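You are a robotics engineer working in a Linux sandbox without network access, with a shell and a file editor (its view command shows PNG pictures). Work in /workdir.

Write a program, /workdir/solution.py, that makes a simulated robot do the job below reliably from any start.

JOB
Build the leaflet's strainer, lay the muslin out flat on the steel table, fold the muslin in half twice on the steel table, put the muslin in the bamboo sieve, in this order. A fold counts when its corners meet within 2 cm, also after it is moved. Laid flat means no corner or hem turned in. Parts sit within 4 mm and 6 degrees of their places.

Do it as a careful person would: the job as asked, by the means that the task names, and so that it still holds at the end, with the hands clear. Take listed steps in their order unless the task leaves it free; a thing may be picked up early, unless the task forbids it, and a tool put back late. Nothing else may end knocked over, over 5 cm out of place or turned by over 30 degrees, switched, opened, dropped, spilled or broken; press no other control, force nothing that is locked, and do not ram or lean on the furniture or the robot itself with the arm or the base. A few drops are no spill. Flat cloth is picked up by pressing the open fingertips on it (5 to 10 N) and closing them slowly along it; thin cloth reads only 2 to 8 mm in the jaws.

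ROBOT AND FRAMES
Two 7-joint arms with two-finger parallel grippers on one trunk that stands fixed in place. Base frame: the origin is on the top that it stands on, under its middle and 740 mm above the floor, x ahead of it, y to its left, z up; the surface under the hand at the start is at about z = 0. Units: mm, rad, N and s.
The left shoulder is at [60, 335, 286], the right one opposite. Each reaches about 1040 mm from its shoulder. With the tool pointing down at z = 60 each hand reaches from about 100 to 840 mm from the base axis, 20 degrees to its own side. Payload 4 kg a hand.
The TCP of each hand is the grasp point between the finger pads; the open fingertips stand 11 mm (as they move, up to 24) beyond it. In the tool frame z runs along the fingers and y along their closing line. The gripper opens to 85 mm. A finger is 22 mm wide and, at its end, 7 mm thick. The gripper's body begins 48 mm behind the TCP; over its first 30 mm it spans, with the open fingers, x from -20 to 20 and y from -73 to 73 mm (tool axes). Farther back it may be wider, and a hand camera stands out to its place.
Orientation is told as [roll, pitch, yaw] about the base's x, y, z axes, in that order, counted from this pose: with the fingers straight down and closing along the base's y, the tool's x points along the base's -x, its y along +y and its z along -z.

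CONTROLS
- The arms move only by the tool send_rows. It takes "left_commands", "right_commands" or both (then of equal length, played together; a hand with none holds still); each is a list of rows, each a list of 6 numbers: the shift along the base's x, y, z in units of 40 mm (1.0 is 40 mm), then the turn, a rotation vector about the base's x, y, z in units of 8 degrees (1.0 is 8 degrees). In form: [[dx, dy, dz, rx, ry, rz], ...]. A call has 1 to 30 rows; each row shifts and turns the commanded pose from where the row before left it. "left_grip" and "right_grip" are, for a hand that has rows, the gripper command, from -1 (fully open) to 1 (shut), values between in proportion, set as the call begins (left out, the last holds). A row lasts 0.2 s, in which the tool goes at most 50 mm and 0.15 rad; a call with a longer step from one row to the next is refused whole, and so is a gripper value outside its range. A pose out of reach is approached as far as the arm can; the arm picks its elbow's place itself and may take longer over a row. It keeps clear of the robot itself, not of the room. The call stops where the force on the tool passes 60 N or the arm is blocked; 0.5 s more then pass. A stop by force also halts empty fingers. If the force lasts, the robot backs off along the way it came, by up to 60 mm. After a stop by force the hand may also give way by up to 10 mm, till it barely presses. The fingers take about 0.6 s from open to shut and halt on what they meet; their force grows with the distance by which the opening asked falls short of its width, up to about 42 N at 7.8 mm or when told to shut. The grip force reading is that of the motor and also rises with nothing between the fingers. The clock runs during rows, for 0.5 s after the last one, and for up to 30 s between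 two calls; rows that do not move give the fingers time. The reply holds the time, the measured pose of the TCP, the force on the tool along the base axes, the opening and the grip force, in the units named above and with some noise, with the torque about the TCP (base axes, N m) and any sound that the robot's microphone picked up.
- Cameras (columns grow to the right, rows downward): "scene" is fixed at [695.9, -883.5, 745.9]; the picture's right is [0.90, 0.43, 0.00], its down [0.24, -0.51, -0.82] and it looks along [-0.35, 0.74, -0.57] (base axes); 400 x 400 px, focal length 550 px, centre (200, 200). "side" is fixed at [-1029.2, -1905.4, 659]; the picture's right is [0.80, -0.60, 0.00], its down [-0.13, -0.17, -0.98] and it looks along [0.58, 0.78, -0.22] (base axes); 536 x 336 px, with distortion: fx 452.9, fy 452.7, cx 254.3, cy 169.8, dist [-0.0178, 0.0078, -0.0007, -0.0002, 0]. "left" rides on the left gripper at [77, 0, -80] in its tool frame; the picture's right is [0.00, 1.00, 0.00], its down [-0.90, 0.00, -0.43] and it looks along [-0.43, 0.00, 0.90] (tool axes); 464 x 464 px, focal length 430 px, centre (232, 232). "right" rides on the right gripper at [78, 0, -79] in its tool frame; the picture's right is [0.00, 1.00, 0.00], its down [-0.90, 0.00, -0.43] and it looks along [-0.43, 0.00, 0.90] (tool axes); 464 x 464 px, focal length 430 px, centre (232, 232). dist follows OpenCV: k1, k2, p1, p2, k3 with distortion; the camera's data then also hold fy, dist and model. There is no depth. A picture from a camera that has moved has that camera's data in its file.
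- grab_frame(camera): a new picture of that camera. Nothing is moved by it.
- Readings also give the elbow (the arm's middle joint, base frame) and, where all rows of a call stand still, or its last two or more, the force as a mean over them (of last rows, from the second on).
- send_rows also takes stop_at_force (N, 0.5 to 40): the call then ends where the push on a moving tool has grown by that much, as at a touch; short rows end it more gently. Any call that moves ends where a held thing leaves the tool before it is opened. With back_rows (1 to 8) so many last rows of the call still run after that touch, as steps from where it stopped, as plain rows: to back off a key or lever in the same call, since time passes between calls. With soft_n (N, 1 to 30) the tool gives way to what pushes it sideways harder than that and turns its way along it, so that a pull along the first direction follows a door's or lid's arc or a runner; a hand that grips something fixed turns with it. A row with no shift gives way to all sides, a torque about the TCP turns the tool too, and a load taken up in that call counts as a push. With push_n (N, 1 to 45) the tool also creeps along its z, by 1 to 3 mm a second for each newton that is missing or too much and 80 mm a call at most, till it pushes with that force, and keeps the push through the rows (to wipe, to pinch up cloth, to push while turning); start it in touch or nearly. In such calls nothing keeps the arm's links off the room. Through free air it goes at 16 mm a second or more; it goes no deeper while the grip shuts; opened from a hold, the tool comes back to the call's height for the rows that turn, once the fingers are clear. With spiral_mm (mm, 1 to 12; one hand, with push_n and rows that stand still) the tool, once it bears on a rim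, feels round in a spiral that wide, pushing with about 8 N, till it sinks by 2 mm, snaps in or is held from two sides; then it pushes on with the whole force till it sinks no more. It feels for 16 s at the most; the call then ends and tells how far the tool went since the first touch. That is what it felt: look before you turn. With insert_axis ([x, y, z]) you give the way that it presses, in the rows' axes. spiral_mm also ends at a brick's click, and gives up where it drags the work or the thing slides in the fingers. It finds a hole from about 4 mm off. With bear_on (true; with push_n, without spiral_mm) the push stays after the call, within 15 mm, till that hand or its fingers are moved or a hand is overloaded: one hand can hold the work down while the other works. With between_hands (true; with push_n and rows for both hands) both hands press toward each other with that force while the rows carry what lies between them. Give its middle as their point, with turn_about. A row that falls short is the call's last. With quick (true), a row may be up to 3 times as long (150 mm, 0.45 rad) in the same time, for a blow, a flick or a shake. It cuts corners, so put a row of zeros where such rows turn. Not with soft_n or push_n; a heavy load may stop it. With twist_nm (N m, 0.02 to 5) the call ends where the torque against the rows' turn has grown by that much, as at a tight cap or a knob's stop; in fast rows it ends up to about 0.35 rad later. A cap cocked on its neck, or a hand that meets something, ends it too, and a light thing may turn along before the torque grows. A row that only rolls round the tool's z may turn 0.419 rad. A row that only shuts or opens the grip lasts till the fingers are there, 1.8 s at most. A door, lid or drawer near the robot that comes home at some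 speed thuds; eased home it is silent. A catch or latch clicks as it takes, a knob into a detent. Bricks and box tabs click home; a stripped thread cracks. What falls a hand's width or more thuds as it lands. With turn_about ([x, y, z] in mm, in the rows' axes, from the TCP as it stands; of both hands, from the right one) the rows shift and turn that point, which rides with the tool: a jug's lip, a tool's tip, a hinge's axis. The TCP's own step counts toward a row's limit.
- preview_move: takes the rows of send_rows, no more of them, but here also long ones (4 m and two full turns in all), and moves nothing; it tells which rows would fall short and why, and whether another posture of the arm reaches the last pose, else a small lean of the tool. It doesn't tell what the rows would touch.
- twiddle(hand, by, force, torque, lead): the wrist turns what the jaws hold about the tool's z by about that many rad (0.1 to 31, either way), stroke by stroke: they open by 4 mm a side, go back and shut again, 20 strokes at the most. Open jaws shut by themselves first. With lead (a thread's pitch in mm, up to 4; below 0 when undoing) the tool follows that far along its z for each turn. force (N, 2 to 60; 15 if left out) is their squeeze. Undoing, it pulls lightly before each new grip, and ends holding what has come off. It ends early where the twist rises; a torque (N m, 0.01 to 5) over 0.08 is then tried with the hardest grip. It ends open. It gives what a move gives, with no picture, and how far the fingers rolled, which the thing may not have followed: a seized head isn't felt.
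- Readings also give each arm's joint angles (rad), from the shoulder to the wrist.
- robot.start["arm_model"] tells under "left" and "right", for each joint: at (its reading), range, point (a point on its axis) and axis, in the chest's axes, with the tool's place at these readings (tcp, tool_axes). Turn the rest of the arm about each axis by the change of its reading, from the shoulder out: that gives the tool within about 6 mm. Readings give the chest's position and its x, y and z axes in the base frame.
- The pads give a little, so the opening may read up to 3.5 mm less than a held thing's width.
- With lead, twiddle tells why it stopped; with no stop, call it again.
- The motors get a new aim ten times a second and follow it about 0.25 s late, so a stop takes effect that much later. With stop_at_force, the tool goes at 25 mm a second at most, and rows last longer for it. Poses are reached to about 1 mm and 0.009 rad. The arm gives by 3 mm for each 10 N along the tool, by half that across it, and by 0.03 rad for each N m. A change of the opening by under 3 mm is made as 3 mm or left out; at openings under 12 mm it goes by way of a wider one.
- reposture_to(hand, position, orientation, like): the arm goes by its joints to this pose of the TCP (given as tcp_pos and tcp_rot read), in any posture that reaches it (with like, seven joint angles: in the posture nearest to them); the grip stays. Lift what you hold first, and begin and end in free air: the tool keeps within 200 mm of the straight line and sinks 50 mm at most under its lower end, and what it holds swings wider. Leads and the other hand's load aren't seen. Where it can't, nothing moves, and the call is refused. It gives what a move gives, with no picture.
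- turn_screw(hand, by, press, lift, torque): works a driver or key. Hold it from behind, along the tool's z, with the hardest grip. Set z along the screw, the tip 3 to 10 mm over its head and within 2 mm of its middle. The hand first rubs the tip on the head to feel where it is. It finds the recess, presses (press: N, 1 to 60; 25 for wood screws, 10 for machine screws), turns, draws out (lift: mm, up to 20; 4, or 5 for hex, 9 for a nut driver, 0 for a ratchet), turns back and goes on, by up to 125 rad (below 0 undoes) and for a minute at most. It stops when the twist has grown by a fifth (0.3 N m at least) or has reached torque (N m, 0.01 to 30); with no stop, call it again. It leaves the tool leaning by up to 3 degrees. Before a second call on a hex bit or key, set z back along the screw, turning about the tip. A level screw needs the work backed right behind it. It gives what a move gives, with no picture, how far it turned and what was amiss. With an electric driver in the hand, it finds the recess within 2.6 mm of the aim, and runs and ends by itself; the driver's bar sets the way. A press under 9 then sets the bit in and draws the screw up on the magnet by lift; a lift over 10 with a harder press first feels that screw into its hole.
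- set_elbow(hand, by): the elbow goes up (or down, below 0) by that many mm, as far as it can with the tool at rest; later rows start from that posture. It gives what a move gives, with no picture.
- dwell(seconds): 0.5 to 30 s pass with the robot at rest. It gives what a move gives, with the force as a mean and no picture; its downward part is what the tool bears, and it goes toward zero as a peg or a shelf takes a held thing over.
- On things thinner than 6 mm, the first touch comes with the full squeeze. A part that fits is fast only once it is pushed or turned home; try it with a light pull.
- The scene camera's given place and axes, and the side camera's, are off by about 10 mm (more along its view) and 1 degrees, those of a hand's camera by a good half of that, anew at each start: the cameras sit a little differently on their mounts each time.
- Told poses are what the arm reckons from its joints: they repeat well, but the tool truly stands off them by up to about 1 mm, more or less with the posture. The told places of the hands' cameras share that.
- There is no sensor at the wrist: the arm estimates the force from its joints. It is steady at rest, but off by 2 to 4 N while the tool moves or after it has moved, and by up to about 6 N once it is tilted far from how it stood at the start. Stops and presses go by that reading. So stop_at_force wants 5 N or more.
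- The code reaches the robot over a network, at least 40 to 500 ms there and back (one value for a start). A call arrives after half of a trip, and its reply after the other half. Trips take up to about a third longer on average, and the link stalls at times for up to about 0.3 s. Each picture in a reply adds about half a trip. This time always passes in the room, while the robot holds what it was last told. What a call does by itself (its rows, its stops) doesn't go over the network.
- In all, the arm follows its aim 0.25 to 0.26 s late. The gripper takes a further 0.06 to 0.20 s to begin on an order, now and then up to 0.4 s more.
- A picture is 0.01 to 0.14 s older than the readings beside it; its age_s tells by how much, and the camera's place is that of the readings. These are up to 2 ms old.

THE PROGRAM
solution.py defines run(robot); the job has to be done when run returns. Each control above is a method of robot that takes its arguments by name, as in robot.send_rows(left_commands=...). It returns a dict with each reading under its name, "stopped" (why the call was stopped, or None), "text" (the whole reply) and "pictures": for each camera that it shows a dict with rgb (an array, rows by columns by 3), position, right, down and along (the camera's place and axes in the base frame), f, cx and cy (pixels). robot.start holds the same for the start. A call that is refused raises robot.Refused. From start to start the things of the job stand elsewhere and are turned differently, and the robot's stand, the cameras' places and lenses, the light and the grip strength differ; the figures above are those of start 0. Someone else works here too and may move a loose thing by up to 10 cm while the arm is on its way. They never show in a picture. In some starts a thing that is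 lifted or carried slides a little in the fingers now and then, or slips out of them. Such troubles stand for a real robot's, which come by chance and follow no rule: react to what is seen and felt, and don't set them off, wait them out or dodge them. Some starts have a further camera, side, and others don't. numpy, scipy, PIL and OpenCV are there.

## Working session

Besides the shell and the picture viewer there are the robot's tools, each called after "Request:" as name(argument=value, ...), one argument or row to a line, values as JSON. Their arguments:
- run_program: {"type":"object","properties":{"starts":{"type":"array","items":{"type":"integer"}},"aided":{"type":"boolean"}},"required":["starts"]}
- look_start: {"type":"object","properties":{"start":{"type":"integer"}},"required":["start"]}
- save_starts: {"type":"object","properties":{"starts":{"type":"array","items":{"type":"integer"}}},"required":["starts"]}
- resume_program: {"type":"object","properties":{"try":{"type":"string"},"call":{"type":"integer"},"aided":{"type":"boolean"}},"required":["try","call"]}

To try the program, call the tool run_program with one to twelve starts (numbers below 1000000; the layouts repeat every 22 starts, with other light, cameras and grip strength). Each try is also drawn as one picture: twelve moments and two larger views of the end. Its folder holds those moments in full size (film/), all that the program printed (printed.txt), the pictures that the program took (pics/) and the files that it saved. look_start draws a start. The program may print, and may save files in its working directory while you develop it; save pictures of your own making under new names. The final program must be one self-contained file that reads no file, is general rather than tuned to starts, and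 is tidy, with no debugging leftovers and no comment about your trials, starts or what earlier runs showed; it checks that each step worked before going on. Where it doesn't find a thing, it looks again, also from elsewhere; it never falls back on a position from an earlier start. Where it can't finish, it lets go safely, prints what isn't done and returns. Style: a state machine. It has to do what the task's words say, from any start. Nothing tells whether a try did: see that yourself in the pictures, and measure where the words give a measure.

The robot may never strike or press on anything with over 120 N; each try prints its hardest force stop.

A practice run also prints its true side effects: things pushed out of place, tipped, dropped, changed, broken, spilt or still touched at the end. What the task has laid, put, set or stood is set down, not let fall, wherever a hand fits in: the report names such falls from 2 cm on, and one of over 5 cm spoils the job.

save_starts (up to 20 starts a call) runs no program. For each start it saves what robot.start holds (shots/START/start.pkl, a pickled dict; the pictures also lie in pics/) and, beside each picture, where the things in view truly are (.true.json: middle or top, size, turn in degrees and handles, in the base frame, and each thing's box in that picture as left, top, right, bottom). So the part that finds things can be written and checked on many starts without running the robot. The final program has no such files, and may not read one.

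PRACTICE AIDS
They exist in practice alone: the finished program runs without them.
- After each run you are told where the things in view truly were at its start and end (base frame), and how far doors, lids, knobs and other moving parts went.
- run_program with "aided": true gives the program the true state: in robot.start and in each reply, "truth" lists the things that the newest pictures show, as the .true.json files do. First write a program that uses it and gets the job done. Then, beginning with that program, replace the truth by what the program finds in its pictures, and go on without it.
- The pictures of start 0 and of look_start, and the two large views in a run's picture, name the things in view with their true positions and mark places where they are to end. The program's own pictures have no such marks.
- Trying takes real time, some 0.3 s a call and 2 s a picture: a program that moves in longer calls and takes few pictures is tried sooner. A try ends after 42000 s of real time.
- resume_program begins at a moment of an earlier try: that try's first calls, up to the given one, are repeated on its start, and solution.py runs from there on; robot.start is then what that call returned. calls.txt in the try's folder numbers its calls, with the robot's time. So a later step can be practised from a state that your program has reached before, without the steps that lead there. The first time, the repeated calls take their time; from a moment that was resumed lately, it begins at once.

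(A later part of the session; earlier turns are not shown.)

```bash
cd /workdir; cat src/65_muslin.py
```

```text
# ---------------------------------------------------------------- the muslin

class OutOfReach(Setback):
    """The muslin lies where the hands cannot work on it."""


class Muslin:
    """Spreads, folds and carries the muslin."""

    def __init__(self, arms, room):
        self.arms, self.room = arms, room
        self.lanes = lanes_in(room)
        self.place, self.outline = min(self.lanes)[2], None
        self.folds = 0
        self.facing = 0.0                       # the heading of the side that was last held
        self.loose = 4                          # where the folded muslin's corners lie, in eighths of a turn from there
        self.flaws = []                         # how rumpled it was before each smoothing since it was last put down
        self.tried, self.hoped = [], 0.0        # where it was last held, and the cover that should have come of it
        self.shifts = self.misses = 0

    # ---- looking

    def glance(self, place):
        """A view from each hand, looking back towards the robot, where the steel mirrors least."""
        place = np.clip(place, (230, -90), (420, 170))
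        return self.arms.look_from({
            hand: self.arms.viewpoint(hand, at_height(place + [-15, 50 * SIDE[hand]], 0), 560,
                                      [180 + 35 * SIDE[hand]], (20, 28)) for hand in HANDS})

    def look(self):
        """Finds the outline, and looks from elsewhere for as long as that shows more of it."""
        views, place, unseen = [], self.place, np.inf
        for elsewhere in ((330, -60), (330, 260), (200, 60), None):
            views += self.glance(place)
            self.outline, place = find_cloth(views, self.room), elsewhere
            if self.outline is not None:
                if not 12 <= len(self.outline.hidden) < unseen - 8:
                    break
                place, unseen = self.outline.hidden.mean(axis=0), len(self.outline.hidden)
        if self.outline is None:
            raise Setback("the muslin is not in view on the table")
        self.place = self.outline.middle
        a, b, c, d = self.outline.corners if self.cover > 0.8 else self.outline.box
        self.facing += wrap(heading(b + c - a - d) - self.facing, 90)
        note('LOOK', len(views), round(self.outline.area / HEM ** 2, 2), self.outline.sides, self.outline.dents, self.place, true('muslin'))

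    def check_edges(self, hands, places):
        """Makes sure, from close by, that the muslin's edges still run through these places."""
        views = [self.arms.look(hand) for hand in hands]
        for place in places:
            outward = unit(place - self.place)
            found = [hem_beyond(view, place + aside * across(outward), outward, 28) for view in views for aside in (-45, 0, 45)]
            note('hems', found)
            if not any(beyond is not None and abs(beyond) < 9 for beyond in found) and not self.misses:
                self.misses += 1
                raise Setback("the muslin's edge is not where it was")

    def towards(self, eighths):
        return direction(self.facing + 45 * eighths)

    @property
    def stack(self):
        return STACKS[self.folds]

    @property
    def cover(self):
        """The area that it covers, as a share of what it should."""
        return self.outline.area / np.prod(self.stack.size)

    @property
    def flaw(self):
        return np.maximum([*self.outline.dents - 8, *shortfall(self.outline) - 10], 0).sum()

    def is_in_shape(self):
        """Whether it lacks no more than smoothing."""
        if self.cover < 0.8 or self.outline.area < 0.88 * self.outline.size.prod():
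            return False
        return (self.outline.sides < np.tile(self.stack.size, 2) + 18 + 30 * bool(self.folds)).all()

    def is_folded_evenly(self):
        return (self.outline.sides < np.tile((HEM + 9, HALF, HALF)[self.folds - 1:self.folds + 1], 2)).all()

    @property
    def loose_corner(self):
        return max(self.outline.corners, key=lambda corner: corner @ self.towards(self.loose))

    def is_neat(self):
        """Whether no corner or hem is turned in. A corner that only curls up looks a little blunt however often it is stroked."""
        passes = min(len(self.flaws), 2)
        return (self.cover > 0.915 and self.outline.dents.max() <= 12 + 2 * passes
                and shortfall(self.outline).max() <= 16 + 5 * passes)

    def yields_to_smoothing(self):
        return len(self.flaws) < 2 or len(self.flaws) < 5 and self.flaw < self.flaws[-1] - 6

    def lies_in(self, sieve):
        """Whether the sieve's floor is covered with cloth, and its rim is bare."""
        self.arms.park("left")
        view = self.arms.look_at("right", sieve.pose[:3], 370, [270], [0])
        points = Grid((-104, -104), (105, 105), 2.0).points
        out = np.abs(points).max(axis=-1)
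        cloth = pale(*view.tint) & view.clear
        floor, rim = (sample(cloth, view.project(to_base(sieve.pose, at_height(points, z)))) for z in (8, 42))
        note('END', floor[out < 60].mean(), rim[out > 101].mean(), true('muslin'))
        return floor[out < 60].mean() > 0.5 and rim[out > 101].mean() < 0.06

    # ---- handling

    def follow(self, course, step=30, **options):
        return self.arms.move({hand: [poses[hand] for poses in course] for hand in course[0]}, step=step, **options)

    def carry(self, course, first, last, step):
        """Follows part of a course. If a hand has lost the cloth, takes it back to where the course began."""
        arms = self.arms
        try:
            self.follow(course[first:last], step)
            if min(map(arms.opening, course[0])) < 0.4:
                raise Slipped("the muslin is not between the fingers")
        except Setback:
            reached = np.argmin([sum(length(p - arms.pose(hand)) for hand, p in poses.items()) for poses in course[:last]])
            back = course[reached:0:-1] + [raised(course[0], 5)]
            self.follow(back, step, despite_slips=True)
            self.let_go(course[0])
            self.misses += 1
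            raise

    def hover(self, poses, opening):
        self.arms.travel(raised(poses, 85), opening)

    def pinch(self, poses, gathered=None):
        """Presses the open fingertips on the cloth, gathers it between the hands if asked to, and closes them along it."""
        arms = self.arms
        arms.move({hand: placed(p, pose(z=self.stack.skim + 3.5)) for hand, p in poses.items()}, step=20, rest=2)
        note('off', [fingertips(arms.pose(h)) - fingertips(p) for h, p in poses.items()])
        arms.shift(poses, (0, 0, 0), rest=7, push_n=9)
        note('off', [fingertips(arms.pose(h)) - fingertips(p) for h, p in poses.items()])
        if gathered and length(span_of(gathered) - span_of(poses)) > 8:
            arms.move({hand: arms.pose(hand) + gathered[hand] - poses[hand] for hand in HANDS}, step=8, push_n=9)
        arms.grip(poses, 0, push_n=9)
        note('pinched', [arms.opening(h) for h in poses], [fingertips(arms.pose(h)) - fingertips(p) for h, p in poses.items()])

    def clamp(self, course):
        """Takes the edge that juts over the table's between the level fingers, in the first pose of a course."""
        arms, ((hand, p),) = self.arms, course[0].items()
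        beside = placed(p, pose(z=45))
        arms.travel({hand: beside + pose(z=130)}, 60)
        arms.move({hand: beside - pose(z=10)}, step=25, rest=2)
        snap(arms, 'b', course[0])
        arms.move({hand: p - pose(z=10)}, step=8, stop_at_force=9)
        arms.shift([hand], (0, 0, 10), rest=0)
        arms.grip([hand], 0, rest=1)
        note('pinched', [arms.opening(hand)], arms.force(hand))
        snap(arms, 'c', course[0])
        if arms.opening(hand) < 0.4:
            arms.move({hand: [beside, beside + pose(z=200)]}, grips={hand: 20})
            raise Setback("the muslin's edge is not where it was")

    def let_go(self, poses, by=(0, 0, 20), opening=PINCH_OPENING):
        """Opens the fingers, draws them out of the cloth by this shift, and lifts them."""
        self.arms.grip(poses, opening)
        self.arms.shift(poses, by, step=8, rest=0)
        self.arms.shift(poses, (0, 0, 70), step=25, rest=0)
        self.flaws = []

    def slide(self, options):
        """Slides the muslin under spread fingertips through the easiest of these paths, each given after its cost."""
        best, plan = 4.0, None
        for extra, path in options:
            cost, course = plan_line(self.room, [[p] for p in path], IN_A_SLIDE, best - extra, ONE_HANDED)
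            if course:
                best, plan = cost + extra, course
        note('SLIDE', best, plan)
        if plan is None:
            raise OutOfReach("the muslin cannot be slid that way")
        (hand,) = plan[0]
        self.arms.drag(hand, [poses[hand] + pose(z=self.stack.skim - 13) for poses in plan], WIDE_OPEN)
        change = plan[-1][hand] - plan[0][hand]
        self.place, self.facing = self.place + change[:2], self.facing + change[YAW]

    def shift(self):
        """Draws it by its leading edge to a lane that suits the way it lies, or else a little way aside."""
        yaw = heading(self.outline.box[1] - self.outline.box[0])
        way = min(lane for lane in self.lanes if abs(wrap(lane[1] - yaw, 90)) <= 8)[2] - self.place
        if length(way) < 35 or self.misses:
            way += 55 * direction(270 + 135 * self.shifts)
        self.shifts, self.misses, rim = self.shifts + 1, self.misses + 1, self.outline.points
        lead = rim[(unit(rim - self.place) @ way).argmax()] - 35 * unit(way)
        starts = [(share, pose(*lead + share * (self.place - lead), 0, heading(way) + 90)) for share in (0, 0.5, 1)]
        self.slide((share + abs(turn) / 90, [start + pose(yaw=turn), start + pose(*way, 0, turn)])
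                   for share, start in starts for turn in (0, 45, -45, 90))

    def slide_along(self, path):
        self.slide((turn / 300, [p + pose(yaw=turn) for p in path]) for turn in (0, 90))

    def turn(self):
        """Slides it round till its crease faces the robot."""
        self.slide_along(slide_to_edge(self.room, self.outline, self.towards(6), -35))

    # ---- smoothing

    def plan_stroke(self, corners, end, outward, run):
        best, plan, start = 2.0, None, end - run * outward
        for rank, place in enumerate(holds_for(corners, start, outward)):
            for turn, (stroker, holder), yaw in itertools.product((90, 270, 0, 180), (HANDS, HANDS[::-1]),
                                                                  (heading(start - place), 180, 120, 240)):
                hold, first = unwound(holder, pose(*place, 0, yaw)), unwound(stroker, pose(*start, 0, heading(outward) + turn))
                extra = 0.15 * rank + 0.4 * (turn % 180 == 0)
                if extra < best:
                    stations = [{holder: hold, stroker: first + pose(*ahead * outward)} for ahead in (0, run)]
                    cost, course = plan_course(self.room, stations, best - extra, IN_A_STROKE)
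                    if course:
                        best, plan = cost + extra - 0.05, (stroker, holder, course)
        return plan

    def stroke(self, corners, end, outward, run):
        """Holds the cloth down with one hand and brushes outward just over it with the other. Tells whether they could reach."""
        arms, plan = self.arms, self.plan_stroke(corners, end, outward, run)
        if plan is None:
            note('UNREACHED', end, outward)
            return False
        stroker, holder, (first, last) = plan
        arms.travel({hand: p + pose(z=60) for hand, p in first.items()}, 0)
        arms.move({hand: p + pose(z=self.stack.skim) for hand, p in first.items()}, step=20)
        arms.shift([holder], (0, 0, 0), rest=3, push_n=12, bear_on=True)
        arms.move({stroker: last[stroker] + pose(z=self.stack.skim)}, step=5, stop_at_force=9)
        note('stroke', arms.readings['stopped'], stroker, first[stroker], arms.pose(stroker) - last[stroker], arms.force(stroker), arms.force(holder))
        arms.shift(HANDS, (0, 0, 60), step=20, grips=dict.fromkeys(HANDS, 14))
        return True

    def smooth(self):
        """Strokes out what is turned in, by turns along the hems and along the diagonals."""
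        note('PASS', len(self.flaws))
        reached = [self.stroke(self.outline.corners, *stroke) for stroke in strokes_for(self.outline, len(self.flaws) % 2)]
        if reached and not any(reached):
            raise OutOfReach("a corner of the muslin is out of reach")
        self.flaws.append(self.flaw)

    # ---- laying out

    def grasps(self):
        """Ways to take hold of what may be the ends of a hem, the likeliest first."""
        outline = self.outline

        def cost(pair):
            tried = sum(length(tip.place - place) < 60 for tip in pair for place in self.tried)
            return hem_cost(outline, *pair) + tried * (0.3 + 0.3 * self.misses + 1.2 * (self.cover < self.hoped))

        if self.is_in_shape():
            order = sorted(range(4), key=lambda k: -outline.corners[[k - 1, k]].sum(axis=0) @ self.towards(0))
            return [grasp_hem(np.linspace(*outline.corners[[k - 1, k]], 150)) for k in order]
        pairs = sorted((pair for pair in itertools.permutations(outline.tips, 2) if length(pair[0].place - pair[1].place) > 130), key=cost)
        note('PAIR', [round(cost(pair), 2) for pair in pairs[:3]])
        return [grasp_hem(outline.stretch(a, b)) if self.cover > V['edge'] and max(a.angle, b.angle) < 125 and min(a.angle, b.angle) > 60
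                else grasp_tips(a, b, 16 + 5 * (self.misses % 3)) for a, b in pairs[:10]]

    def plan_laying(self, grasp, flipped):
        """The easiest way to lift the muslin and lay it in a lane, with the same or the other face up.

        Gives the course up, the course down, and the lane's middle and heading.
        """
        ends = [place.copy() for place in grasp.places[::1 if flipped else -1]]
        start, splay, way = edge_pose(*ends), 180 - grasp.splay if flipped else grasp.splay, (ends[0] - ends[1])[:2]
        span = min(length(way), HEM - 58)
        gathered = [end - pose(*side * unit(way) * (length(way) - span) / 2) for end, side in zip(ends, (1, -1))]
        lifting = [ends, gathered, [end + pose(z=60) for end in gathered]]
        holds = [hold for hold in TWO_HANDED if plan_line(self.room, lifting[:1], grasp.leeway, 2, [hold])[1]]
        for end, side in zip(itertools.chain(*lifting), itertools.cycle((1, -1))):
            end[YAW] = start[YAW] + side * splay + wrap(end[YAW] - start[YAW] - side * splay)
        best, plan = max(0, min(self.lanes)[0]) + 3, None
        for extra, angle, middle, path in sorted((cost + abs(wrap(lane[0] - start[YAW])) / 300, *lane) for cost, *lane in self.lanes):
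            if extra + 0.25 > best:
                break
            *over, lane = trailing(start, middle, angle, path[:1])
            lines = lifting + [line(p, span, splay) for p in (*over, lane)]
            down = trailing(lane, middle, angle, path)[1:]
            cost, course = plan_line(self.room, lines + [line(p, grasp.span, splay) for p in down], grasp.leeway, min(2, best - extra), holds)
            if course:
                best, plan = cost + extra, (course[:-len(path)], course[-len(path):], middle, angle)
        return plan

    def lay_out(self):
        """Lifts the muslin by what may be a hem, draws that taut and lays it out.

        One that is in shape already is flipped, so that corners tucked under it come to lie on top.
        """
        arms, in_shape = self.arms, self.is_in_shape()
        for grasp in self.grasps():
            plan = self.plan_laying(grasp, in_shape or self.cover < 0.5 or V['flip'])
            if plan:
                break
        else:
            raise OutOfReach("no hem of the muslin is within reach")
        up, down, middle, angle = plan
        note('GRASP', grasp.splay, in_shape, 'quick' * (len(down) < 5), angle, middle)
        self.tried, self.hoped = [fingertips(p) for p in up[0].values()], 0.0
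        self.hover(up[0], STACKS[0].opening)
        self.pinch(up[0], up[1])
        self.carry(up[1:], 1, 2, 30)
        self.follow(up[3:], 40, despite_slips=True)
        if grasp.span > length(span_of(up[-1])) + 8:
            taut = self.follow(down[:1], 3, stop_at_force=7, despite_slips=True)
            down = [widened(poses, length(span_of({hand: arms.pose(hand) for hand in HANDS})) - 6 * taut) for poses in down]
            if taut:
                down = plan_course(self.room, [{hand: tip_of(p) for hand, p in poses.items()} for poses in down])[1]
        note('stretch', grasp.span, length(span_of(down[0])), [arms.opening(h) for h in HANDS])
        down = [widened(poses, length(span_of(poses)) - 2) for poses in down[1:]]
        self.follow(down, despite_slips=True)
        self.tried, self.hoped = [fingertips(p) for p in down[-1].values()], self.cover + 0.1
        self.place, self.facing, self.misses = middle, angle, 0
        self.let_go(down[-1], (*14 * direction(angle), 30), 24)

    # ---- folding and stowing

    def plan_fold(self):
        """The easiest way to lift the muslin by a line across its middle and lay it in a lane, doubled.

        Gives the course, that line's ends, and the lane's middle and heading.
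        """
        halves = (self.outline.corners + np.roll(self.outline.corners, -1, axis=0)) / 2
        creases = [halves[[k, k - 2]] for k in range(0, 4, 1 + self.folds)]
        options = [(abs(wrap(270 - edge_pose(*ends)[YAW])) / 400, ends, np.array([x, self.room.left_edge - 125]), 270)
                   for ends in creases for x in (400, 440)]
        ahead, best, plan = (1, 5, -2.5, 3, -1)[self.misses % 5], 4.0, None
        for extra, ends, middle, angle in sorted(options, key=lambda option: option[0]):
            if extra + 0.2 > best:
                break
            start, span = placed(edge_pose(*ends), pose(ahead)), length(ends[0] - ends[1]) - 2 * INSET
            lines = [line(start, span)] + [line(p, span - 2) for p in (start + pose(z=40), *trailing(start, middle, angle, DRAPING))]
            cost, course = plan_line(self.room, lines, IN_A_FOLD, min(2.5, best - extra))
            if course:
                best, plan = cost + extra, (course, ends, middle, angle)
        note('FOLD', self.folds, best, plan and ([p[3:] for p in plan[0][0].values()], [p[3:] for p in plan[0][-1].values()], plan[1:]))
        return plan

    def fold(self):
        """Lifts the muslin by its middle, so that its halves come to hang edge on edge, and trails them onto the table.

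        Fingers that stay far apart are propped on a ridge and do not hold the inner layer: they spread it out again.
        """
        plan = self.plan_fold()
        if plan is None:
            raise OutOfReach("the muslin's middle is out of reach")
        course, ends, middle, angle = plan
        self.hover(course[0], self.stack.opening)
        self.check_edges(HANDS, ends)
        self.pinch(course[0])
        if self.folds and max(map(self.arms.opening, HANDS)) > 5.3:
            self.arms.grip(HANDS, self.stack.opening, push_n=9)
            self.arms.shift(HANDS, (0, 0, 70), step=25)
            self.misses += 1
            note('PROPPED')
            return
        self.carry(course, 1, 3, 20)
        self.carry(course, 3, -3, 30)
        self.follow(course[-3:], 17, despite_slips=True)
        self.loose = 4 - self.folds * int(np.sign((ends[0] - ends[1]) @ self.towards(4)))
        self.place, self.facing, self.folds, self.misses = middle, angle, self.folds + 1, 0
        self.let_go(course[-1], (*20 * direction(angle), 24), 20)

    def unfold(self):
        """Lifts the top layer alone by its corner till the folds fall open, and trails the muslin onto the table."""
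        outward = unit(self.towards(self.loose) + self.towards(2) * (self.folds == 1))
        start = pose(*max(self.outline.corners, key=outward.dot) - 48 * outward, 0, heading(outward))
        best, plan = np.inf, None
        for (extra, angle, middle, _), flip in itertools.product(sorted(self.lanes)[:10], (0, 180)):
            path = [start + pose(z=z, yaw=flip) for z in (0, 60)] + trailing(start + pose(yaw=flip), middle, angle, UNFURLING)
            cost, course = plan_line(self.room, [[p] for p in path], AT_A_TIP, min(2, best - extra), ONE_HANDED)
            if course:
                best, plan = cost + extra - 0.1, (course, middle, angle)
        note('UNFOLD', best, plan and (plan[0][0], plan[1:]))
        if plan is None:
            raise OutOfReach("the muslin's corners are out of reach")
        course, self.place, angle = plan
        self.hover(course[0], 30)
        self.pinch(course[0])
        self.carry(course, 1, 2, 30)
        self.folds, self.tried, self.hoped = 0, [], 0.0
        self.follow(course[2:], 40, despite_slips=True)
        self.let_go(course[-1], (*14 * direction(angle), 30), 24)

    def stow(self, sieve):
        """Takes all four corners of the folded muslin at the table's edge, and trails it into the sieve."""
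        corner = self.loose_corner
        path = slide_to_edge(self.room, self.outline, unit(corner - self.place), OVERHANG)
        course = plan_stowing(self.room, to_base(path[-1], to_local(path[0], at_height(corner, 0))), sieve.pose)
        note('STOW', course and [c['left'][3:] for c in course[:1] + course[-5:]])
        if course is None:
            raise OutOfReach("the folded muslin is out of reach")
        self.slide_along(path)
        slid = find_cloth(self.glance(self.place), self.room)
        note('slid', slid and slid.middle - path[-1][:2])
        if slid is None or length(slid.middle + [0, OVERHANG / 5] - path[-1][:2]) > 16:
            raise Setback("the muslin has not come to the table's edge")
        self.arms.travel({"right": ASIDE})
        self.clamp(course)
        self.carry(course, 1, 3, 20)
        self.carry(course, 3, -4, 30)
        snap(self.arms, 'o', course[0])
        self.follow(course[-4:], 15, despite_slips=True)
        self.let_go(course[0], 40 * axes_of(course[-1]["left"])[:, 2], 16)
```

```bash
cd /workdir; cat src/60_courses.py src/70_job.py
```

```text
# ---------------------------------------------------------------- courses for the muslin

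HEM = 315    # the muslin's side
INSET = 20   # how far from its ends a crease is pinched
HALF = 163   # the most that half a side may measure: it grows by half of what the corners miss each other by

# The fingertips' way down with hanging cloth: how far beyond the middle of its place, how high, and how far pointing back.
TRAILING = ((-234, 330, 0), (-69, 150, 0), (92, 34, 20), (136, 8, 20))
LAYING = ((-230, 330, 45), (-230, 250, 45), (-150, 185, 38), (-69, 120, 30), (92, 34, 20), (136, 8, 20))
UNFURLING = ((-230, 420, 45), (-230, 330, 45), (-60, 170, 35), (130, 34, 20), (170, 8, 20))
DRAPING = ((-170, 175, 45), (-170, 85, 45), (-65, 40, 35), (70, 8, 28))

# The folded muslin's corners are slid over the table's edge and taken there by their faces, with a level hand.
OVERHANG, BITE = 42, 38
# The fingertips' way up from there, and their way down along a diagonal of the sieve, going backwards.
LIFTING = ((0, -11, -90), (4, 25, -65), (25, 90, -35), (70, 170, -15), (100, 250, 0))
STOWING = ((104, 245, -20), (99, 185, -20), (34, 140, -25), (-31, 75, -30), (-58, 34, -33))


@dataclass(frozen=True)
class Stack:
    """How to handle the muslin with so many layers."""
    size: tuple
    opening: float   # of the fingers before a pinch
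    skim: float      # the height at which a fingertip passes just over it


STACKS = Stack((HEM, HEM), 35, 2.5), Stack((HEM, 154), 50, 4.5), Stack((154, 154), 41, 8)


def span_of(poses):
    """From the right hand's fingertips to the left hand's."""
    return fingertips(poses["left"]) - fingertips(poses["right"])


def widened(poses, span):
    """The two hands' poses, with their fingertips so far apart."""
    way = span_of(poses)
    return {hand: p + pose(*SIDE[hand] * unit(way) * (span - length(way)) / 2) for hand, p in poses.items()}


def raised(poses, z):
    return {hand: p + pose(z=z) for hand, p in poses.items()}


@dataclass(frozen=True)
class Leeway:
    """How freely the hands may lean from their ideal poses."""
    give: tuple = (45, 45, 35)         # the yaw, pitch and roll that cost as much as a pose at the limit
    first: tuple = (YAW, PITCH, ROLL)  # the angles that may change at the first pose
    then: tuple = None                 # the give after that, if the hands should keep to their first lean


AT_A_TIP = Leeway(first=(YAW, PITCH))
AT_AN_EDGE = Leeway((22, 40, 35), (PITCH,))
IN_A_FOLD = Leeway((22, 40, 35), (PITCH,), (15, 15, 35))
IN_A_STROKE = Leeway((45, 25, 35))
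IN_A_SLIDE = Leeway((1, 40, 1), (PITCH,), (1, 1, 1))
HELD_FLAT = Leeway((8, 8, 30), ())


def plan_course(room, stations, limit=np.inf, leeway=Leeway()):
    """Leans the hands to suit, at each of these poses of their fingertips. Gives the cost and the hands' poses."""
    def leaning(station, leans):
        return {hand: holding(tip + lean) for (hand, tip), lean in zip(station.items(), leans)}

    hands = list(stations[0])
    leans = usual = np.zeros((len(hands), 6))
    give, worst, course = leeway.give, 0.0, []
    for station in stations:
        suited = [station] + stations[-1:] * bool(leeway.then and not course)

        def cost(leans, before=leans):
            return (max(awkwardness(room, leaning(each, leans)) for each in suited)
                    + ((np.vstack([leans - usual, leans - before])[:, 3:] / give) ** 2).sum() / 3)

        changes = [way * change.reshape(-1, 6) for j, change in enumerate(np.eye(leans.size)) for way in (6, -6)
                   if j % 6 in ((YAW, PITCH, ROLL) if course else leeway.first)]
        least, improving = cost(leans), True
        while improving and least > 0.02:
            improving = False
            for change in changes:
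                if (value := cost(leans + change)) < least - 0.003:
                    least, leans, improving = value, leans + change, True
        if len(suited) > 1:
            usual, give = leans, leeway.then
        course.append(leaning(station, leans))
        on_the_way = zip(*(between(course[-2:][0][hand], course[-1][hand], 4) for hand in hands))
        worst = max(worst, least, *(awkwardness(room, dict(zip(hands, pair))) for pair in on_the_way))
        if worst > limit:
            return np.inf, None
    return worst, course


# Which hand takes the left end of a line of cloth, and how each is turned to it.
TWO_HANDED = list(itertools.product((HANDS, HANDS[::-1]), itertools.product((90, 270), repeat=2)))
ONE_HANDED = [([hand], [yaw]) for hand in HANDS for yaw in (90, 270)]


def line(middle, span, splay=0.0):
    """The poses of the left and the right end of a line that lies across this pose, each so far turned outward."""
    return [placed(middle, pose(0, side * span / 2, 0, side * splay)) for side in (1, -1)]


def plan_line(room, lines, leeway, limit=4.0, holds=TWO_HANDED):
    """The easiest way to hold a line of cloth by its ends and take it through these places: the cost and the course.

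    Each place is given as the poses of the line's left and right end.
    """
    best = np.inf, None
    for hold in holds:
        stations = [{} for _ in lines]
        for ends, hand, yaw in zip(zip(*lines), *hold):
            tips = [placed(end, pose(yaw=yaw)) for end in ends]
            for station, tip in zip(stations, tips):
                station[hand] = tip + unwound(hand, tips[0]) - tips[0]
        cost, course = plan_course(room, stations, min(limit, best[0]), leeway)
        if course:
            best = cost, course
    return best


def edge_pose(left, right):
    """The pose midway between two points that has them to its left and its right."""
    return pose(*(left + right)[:2] / 2, 0, heading(left - right) - 90)


@dataclass
class Grasp:
    """Two places for pinching the muslin, in anticlockwise order, each as a pose that points out of the cloth."""
    places: list
    splay: float   # how far they are turned away from each other once the hem between them is straight
    span: float    # how far apart they are then

    @property
    def leeway(self):
        return AT_A_TIP if self.splay else AT_AN_EDGE


def grasp_tips(a, b, inset):
    return Grasp([pose(*tip.place - inset * tip.outward, 0, heading(tip.outward)) for tip in (a, b)], 45, HEM - 28)


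def grasp_hem(points):
    """Pinches square on a hem that runs through these points, near its ends."""
    inset, depth, lean, places = 28, 8.5, 2, []
    for run, side in ((points, -1), (points[::-1], 1)):
        near, place, far = (run[(length(run - run[0]) > inset + more).argmax()] for more in (-10, 0, 25))
        outward = side * across(unit(far - near))
        places.append(pose(*place - depth * outward, 0, heading(outward), lean))
    return Grasp(places, 0, HEM - 2 * inset)


def slide_to_edge(room, outline, outward, overhang):
    """The way of the cloth's middle to where it has room to turn, and on till it juts over the table with this side."""
    start, turn = pose(*outline.middle, 0, heading(outward)), wrap(90 - heading(outward))
    rim, jut = to_local(start, at_height(outline.points, 5)), ((outline.corners - outline.middle) @ outward).max()
    swept = np.vstack([to_base(pose(yaw=start[YAW] + share * turn), rim[::6]) for share in np.linspace(0, 1, 13)])
    swept = cv2.convexHull(np.float32(swept[:, :2]))[:, 0]
    swept = np.vstack(between(swept, np.roll(swept, 1, axis=0), 5))
    goals = [pose(x, room.left_edge + overhang - jut, 0, start[YAW] + turn) for x in (360, 340, 320, 300)]
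    goal = max(goals, key=lambda p: min(room.distances(to_base(p, rim)).min(), 45))
    places = Grid((200, 0), (480, room.left_edge), 10).points.reshape(-1, 2)
    free = room.distances(at_height(places[:, None] + swept, 5).reshape(-1, 3)).reshape(len(places), -1).min(axis=1)
    free = np.minimum(free, room.left_edge + 30 - places[:, 1] - swept[:, 1].max())
    hub = places[(np.minimum(free, 35) - (length(places - goal[:2]) + length(places - start[:2])) / 20).argmax()]
    return [start, pose(*hub, 0, start[YAW]), pose(*hub, 0, goal[YAW]), goal]


def along(frame, path):
    """The poses of a path that is given by distance ahead, height and tilt."""
    return [placed(frame, pose(ahead, 0, z)) + pose(pitch=tilt) for ahead, z, tilt in path]


def plan_stowing(room, corner, sieve):
    """The course for lifting the muslin by this corner and laying it along a diagonal of the sieve."""
    up = along(pose(corner[0], corner[1] - BITE, 0, -90), LIFTING)
    down = along(pose(*sieve[:2], sieve[2] + 4, wrap(sieve[YAW], 90) - 45), STOWING)
    room = copy.copy(room)
    room.things = [thing for thing in room.things if thing.shape is LEAFLET]
    path = [*up, *between(up[-1] + pose(z=80), down[0], 4), *down[1:]]
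    return plan_line(room, [[p] for p in path], HELD_FLAT, holds=ONE_HANDED[:2])[1]


def trailing(start, middle, angle, path):
    """The way of a line of cloth up till it hangs free, over to a lane and down into it."""
    lane = pose(*middle, 0, start[YAW] + wrap(angle - start[YAW]))
    down = along(lane, path)
    up = start + pose(z=down[0][2])
    return [up, *between(up, down[0], 1 + int(abs(lane[YAW] - start[YAW]) / 35)), *down[1:]]


def lanes_in(room):
    """For each direction of laying, the cost and the best place for the muslin's middle."""
    middles, half = Grid((220, -60), (460, 300), 10).points.reshape(-1, 2), HEM / 2
    rim = half * np.array([p for p in itertools.product(np.linspace(-1, 1, 9), repeat=2) if 1 in np.abs(p)])
    corners = half * box_corners([(-1, 1)] * 2)
    lanes = []
    for angle in range(0, 360, 15):
        def laid(points):
            return middles[:, None] + points @ axes_of(pose(yaw=angle))[:2, :2].T

        def free(points, z):
            return room.distances(at_height(laid(points), z).reshape(-1, 3)).reshape(len(middles), -1)

        needs = ((free(rim, 10), 55, 45), (free(corners, 10), 70, 45), (free(rim, 160), 110, 55),
                 (free(rim - [90, 0], 10), 25, 65), (room.left_edge - laid(corners)[..., 1], 50, 35),
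                 (length(laid(corners) - SHOULDER["left"][:2]), 230, 90))
        costs = sum((np.maximum(margin - distances.min(axis=1), 0) / scale) ** 2 for distances, margin, scale in needs)
        costs += (length(middles - [360, 0]) / 900) ** 2
        lanes.append((costs.min(), angle, middles[costs.argmin()], TRAILING))
    for x in range(270, 381, 20):
        middle = np.array([x, room.left_edge - 200])
        free = room.distances(at_height(middle + rim, 10)).min()
        if free > 12:
            lanes.append((abs(x - 301) / 1e5 - 1.5 + (max(0, 55 - free) / 45) ** 2, 270, middle, LAYING))
    return lanes


def shortfall(outline):
    """By how much each of the outline's sides is too short."""
    return np.maximum(HEM - outline.sides, 0)


def strokes_for(outline, diagonal):
    """Strokes (end, direction, length) out to each corner that is turned in or too near its neighbour."""
    corners, missing = outline.corners, shortfall(outline)
    for k, dent in enumerate(outline.dents):
        hems, strokes = unit(corners[k] - corners[[(k + 1) % 4, k - 1]]), []
        for hem, other, short in zip(hems, hems[::-1], missing[[k, k - 1]]):
            if short > 16 or dent > 12 and not diagonal:
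                strokes.append((corners[k] - max(14, dent) * other + (15 + short) * hem, hem, min(2 * (dent + short) + 55, 150)))
        if diagonal and dent > 12:
            yield corners[k] + 8 * hems.sum(axis=0), unit(hems.sum(axis=0)), np.clip(2 * dent + 50, 75, 150)
        yield from strokes


def holds_for(corners, start, outward):
    """The best places for holding the cloth with these corners down against a stroke from this start."""
    places = (start - back * outward + side * aside * across(outward)
              for aside in (0, 40, 70, 100) for back in (140, 180, 110, 85, 60, 35) for side in (1, -1)[:1 + bool(aside)]
              if np.hypot(back, aside) > 80)
    return [place for place in places if cv2.pointPolygonTest(np.float32(corners), place.tolist(), True) > 20][:5]


def hem_cost(outline, a, b):
    """Low where the outline between two tips looks like a whole hem between two corners."""
    span = length(b.place - a.place)
    bulge = (outline.stretch(a, b) - a.place) @ -across(unit(b.place - a.place))
    return (max(HEM - 10 - span, 4 * (span - HEM - 5), 0) / 100 + bulge.max() / 30 - bulge.min() / 100
            + sum(max(tip.angle - 92, (tip.angle - 92) / 6) for tip in (a, b)) / 40)


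# ---------------------------------------------------------------- the state machine

State = Enum("State", "SURVEY INSPECT ADD_BATTEN ADD_SIEVE ASSESS LAY_OUT SMOOTH SHIFT TURN FOLD UNFOLD STOW VERIFY DONE")


class Job:
    """Each state's action gives the next state. A setback leads to the state's fallback, which looks again."""

    def __init__(self, robot):
        self.robot, self.room = robot, Room()
        self.arms = Arms(robot, self.room)
        self.strainer = Strainer(self.arms, self.room)
        self.muslin = None
        self.built = self.laid_flat = self.stowed = False
        # For each state: its action, its fallback, and how often it may be entered.
        self.states = {
            State.SURVEY: (self.survey, State.SURVEY, 3),
            State.INSPECT: (self.inspect, State.INSPECT, 36),
            State.ADD_BATTEN: (self.add_batten, State.INSPECT, 16),
            State.ADD_SIEVE: (self.add_sieve, State.INSPECT, 8),
            State.ASSESS: (self.assess, State.ASSESS, 150),
            State.LAY_OUT: (self.lay_out, State.ASSESS, 30),
            State.SMOOTH: (self.smooth, State.ASSESS, 30),
            State.SHIFT: (self.shift, State.ASSESS, 10),
            State.TURN: (self.turn, State.ASSESS, 10),
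            State.FOLD: (self.fold, State.ASSESS, 40),
            State.UNFOLD: (self.unfold, State.ASSESS, 10),
            State.STOW: (self.stow, State.ASSESS, 8),
            State.VERIFY: (self.verify, State.ASSESS, 8)}

    def run(self):
        state, entries = State.SURVEY, Counter()
        while state is not State.DONE:
            action, fallback, limit = self.states[state]
            entries[state] += 1
            if entries[state] > limit:
                break
            note('STATE', state.name)
            try:
                state = action()
            except OutOfReach as setback:
                note('SETBACK', setback)
                print(f"{state.name}: {setback}")
                state = State.SHIFT
            except (Setback, self.robot.Refused) as setback:
                note('SETBACK', setback)
                print(f"{state.name}: {setback}")
                state = fallback
                with suppress(Setback, self.robot.Refused):
                    self.arms.settle()
        with suppress(Setback, self.robot.Refused):
            self.arms.settle()
        print("Done." if state is State.DONE else "Not done: " + ", ".join(self.steps_left()) + ".")

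    def steps_left(self):
        steps = {"building the strainer": self.built, "laying the muslin out flat": self.laid_flat,
                 "folding the muslin twice": self.laid_flat and self.muslin.folds == 2, "putting the muslin in the sieve": False}
        return [step for step, done in steps.items() if not done]

    def survey(self):
        self.strainer.survey()
        return State.INSPECT

    def inspect(self):
        strainer = self.strainer
        strainer.inspect_pan()
        note('pan', strainer.pan.pose, [(p.pose, round(p.match, 2)) for k in SEATS for p in strainer.parts[k]], true('pan'), true('sieve'))
        self.built = not strainer.free_seats(SIEVE)
        if not self.built:
            return State.ADD_BATTEN if strainer.free_seats(BATTEN) and not strainer.parts[SIEVE] else State.ADD_SIEVE
        self.muslin = self.muslin or Muslin(self.arms, self.room)
        keep(self)
        return State.VERIFY if self.stowed else State.ASSESS

    def add_batten(self):
        self.strainer.add(BATTEN)
        return State.INSPECT

    def add_sieve(self):
        self.strainer.add(SIEVE)
        return State.INSPECT

    def assess(self):
        """Looks at the muslin and chooses what it needs. After a fold that has gone wrong it is laid out anew."""
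        muslin = self.muslin
        muslin.look()
        if muslin.outline.points[:, 1].max() > self.room.left_edge - 10:
            return State.SHIFT
        if muslin.is_in_shape():
            if muslin.folds and not muslin.is_folded_evenly():
                return State.UNFOLD
            if muslin.folds == 2:
                return State.STOW
            if muslin.folds and abs(wrap(muslin.facing - 180)) > 20:
                return State.TURN
            if muslin.folds or muslin.is_neat():
                self.laid_flat = True
                return State.FOLD
            if muslin.yields_to_smoothing():
                return State.SMOOTH
        muslin.folds = 0
        return State.LAY_OUT

    def lay_out(self):
        self.muslin.lay_out()
        return State.ASSESS

    def smooth(self):
        self.muslin.smooth()
        return State.ASSESS

    def shift(self):
        self.muslin.shift()
        return State.ASSESS

    def turn(self):
        self.muslin.turn()
        return State.ASSESS

    def fold(self):
        self.muslin.fold()
        return State.ASSESS

    def unfold(self):
        self.muslin.unfold()
        return State.ASSESS

    def stow(self):
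        self.strainer.inspect_pan()
        if not self.strainer.free_seats(SIEVE):
            self.muslin.stow(self.strainer.parts[SIEVE][0])
            self.stowed = True
        return State.VERIFY if V.get('on') else State.INSPECT

    def verify(self):
        self.stowed = self.muslin.lies_in(self.strainer.parts[SIEVE][0])
        if not self.stowed and not V.get('on'):
            raise Setback("the muslin does not lie wholly in the sieve")
        return State.DONE


def run(robot):
    Job(robot).run()
```

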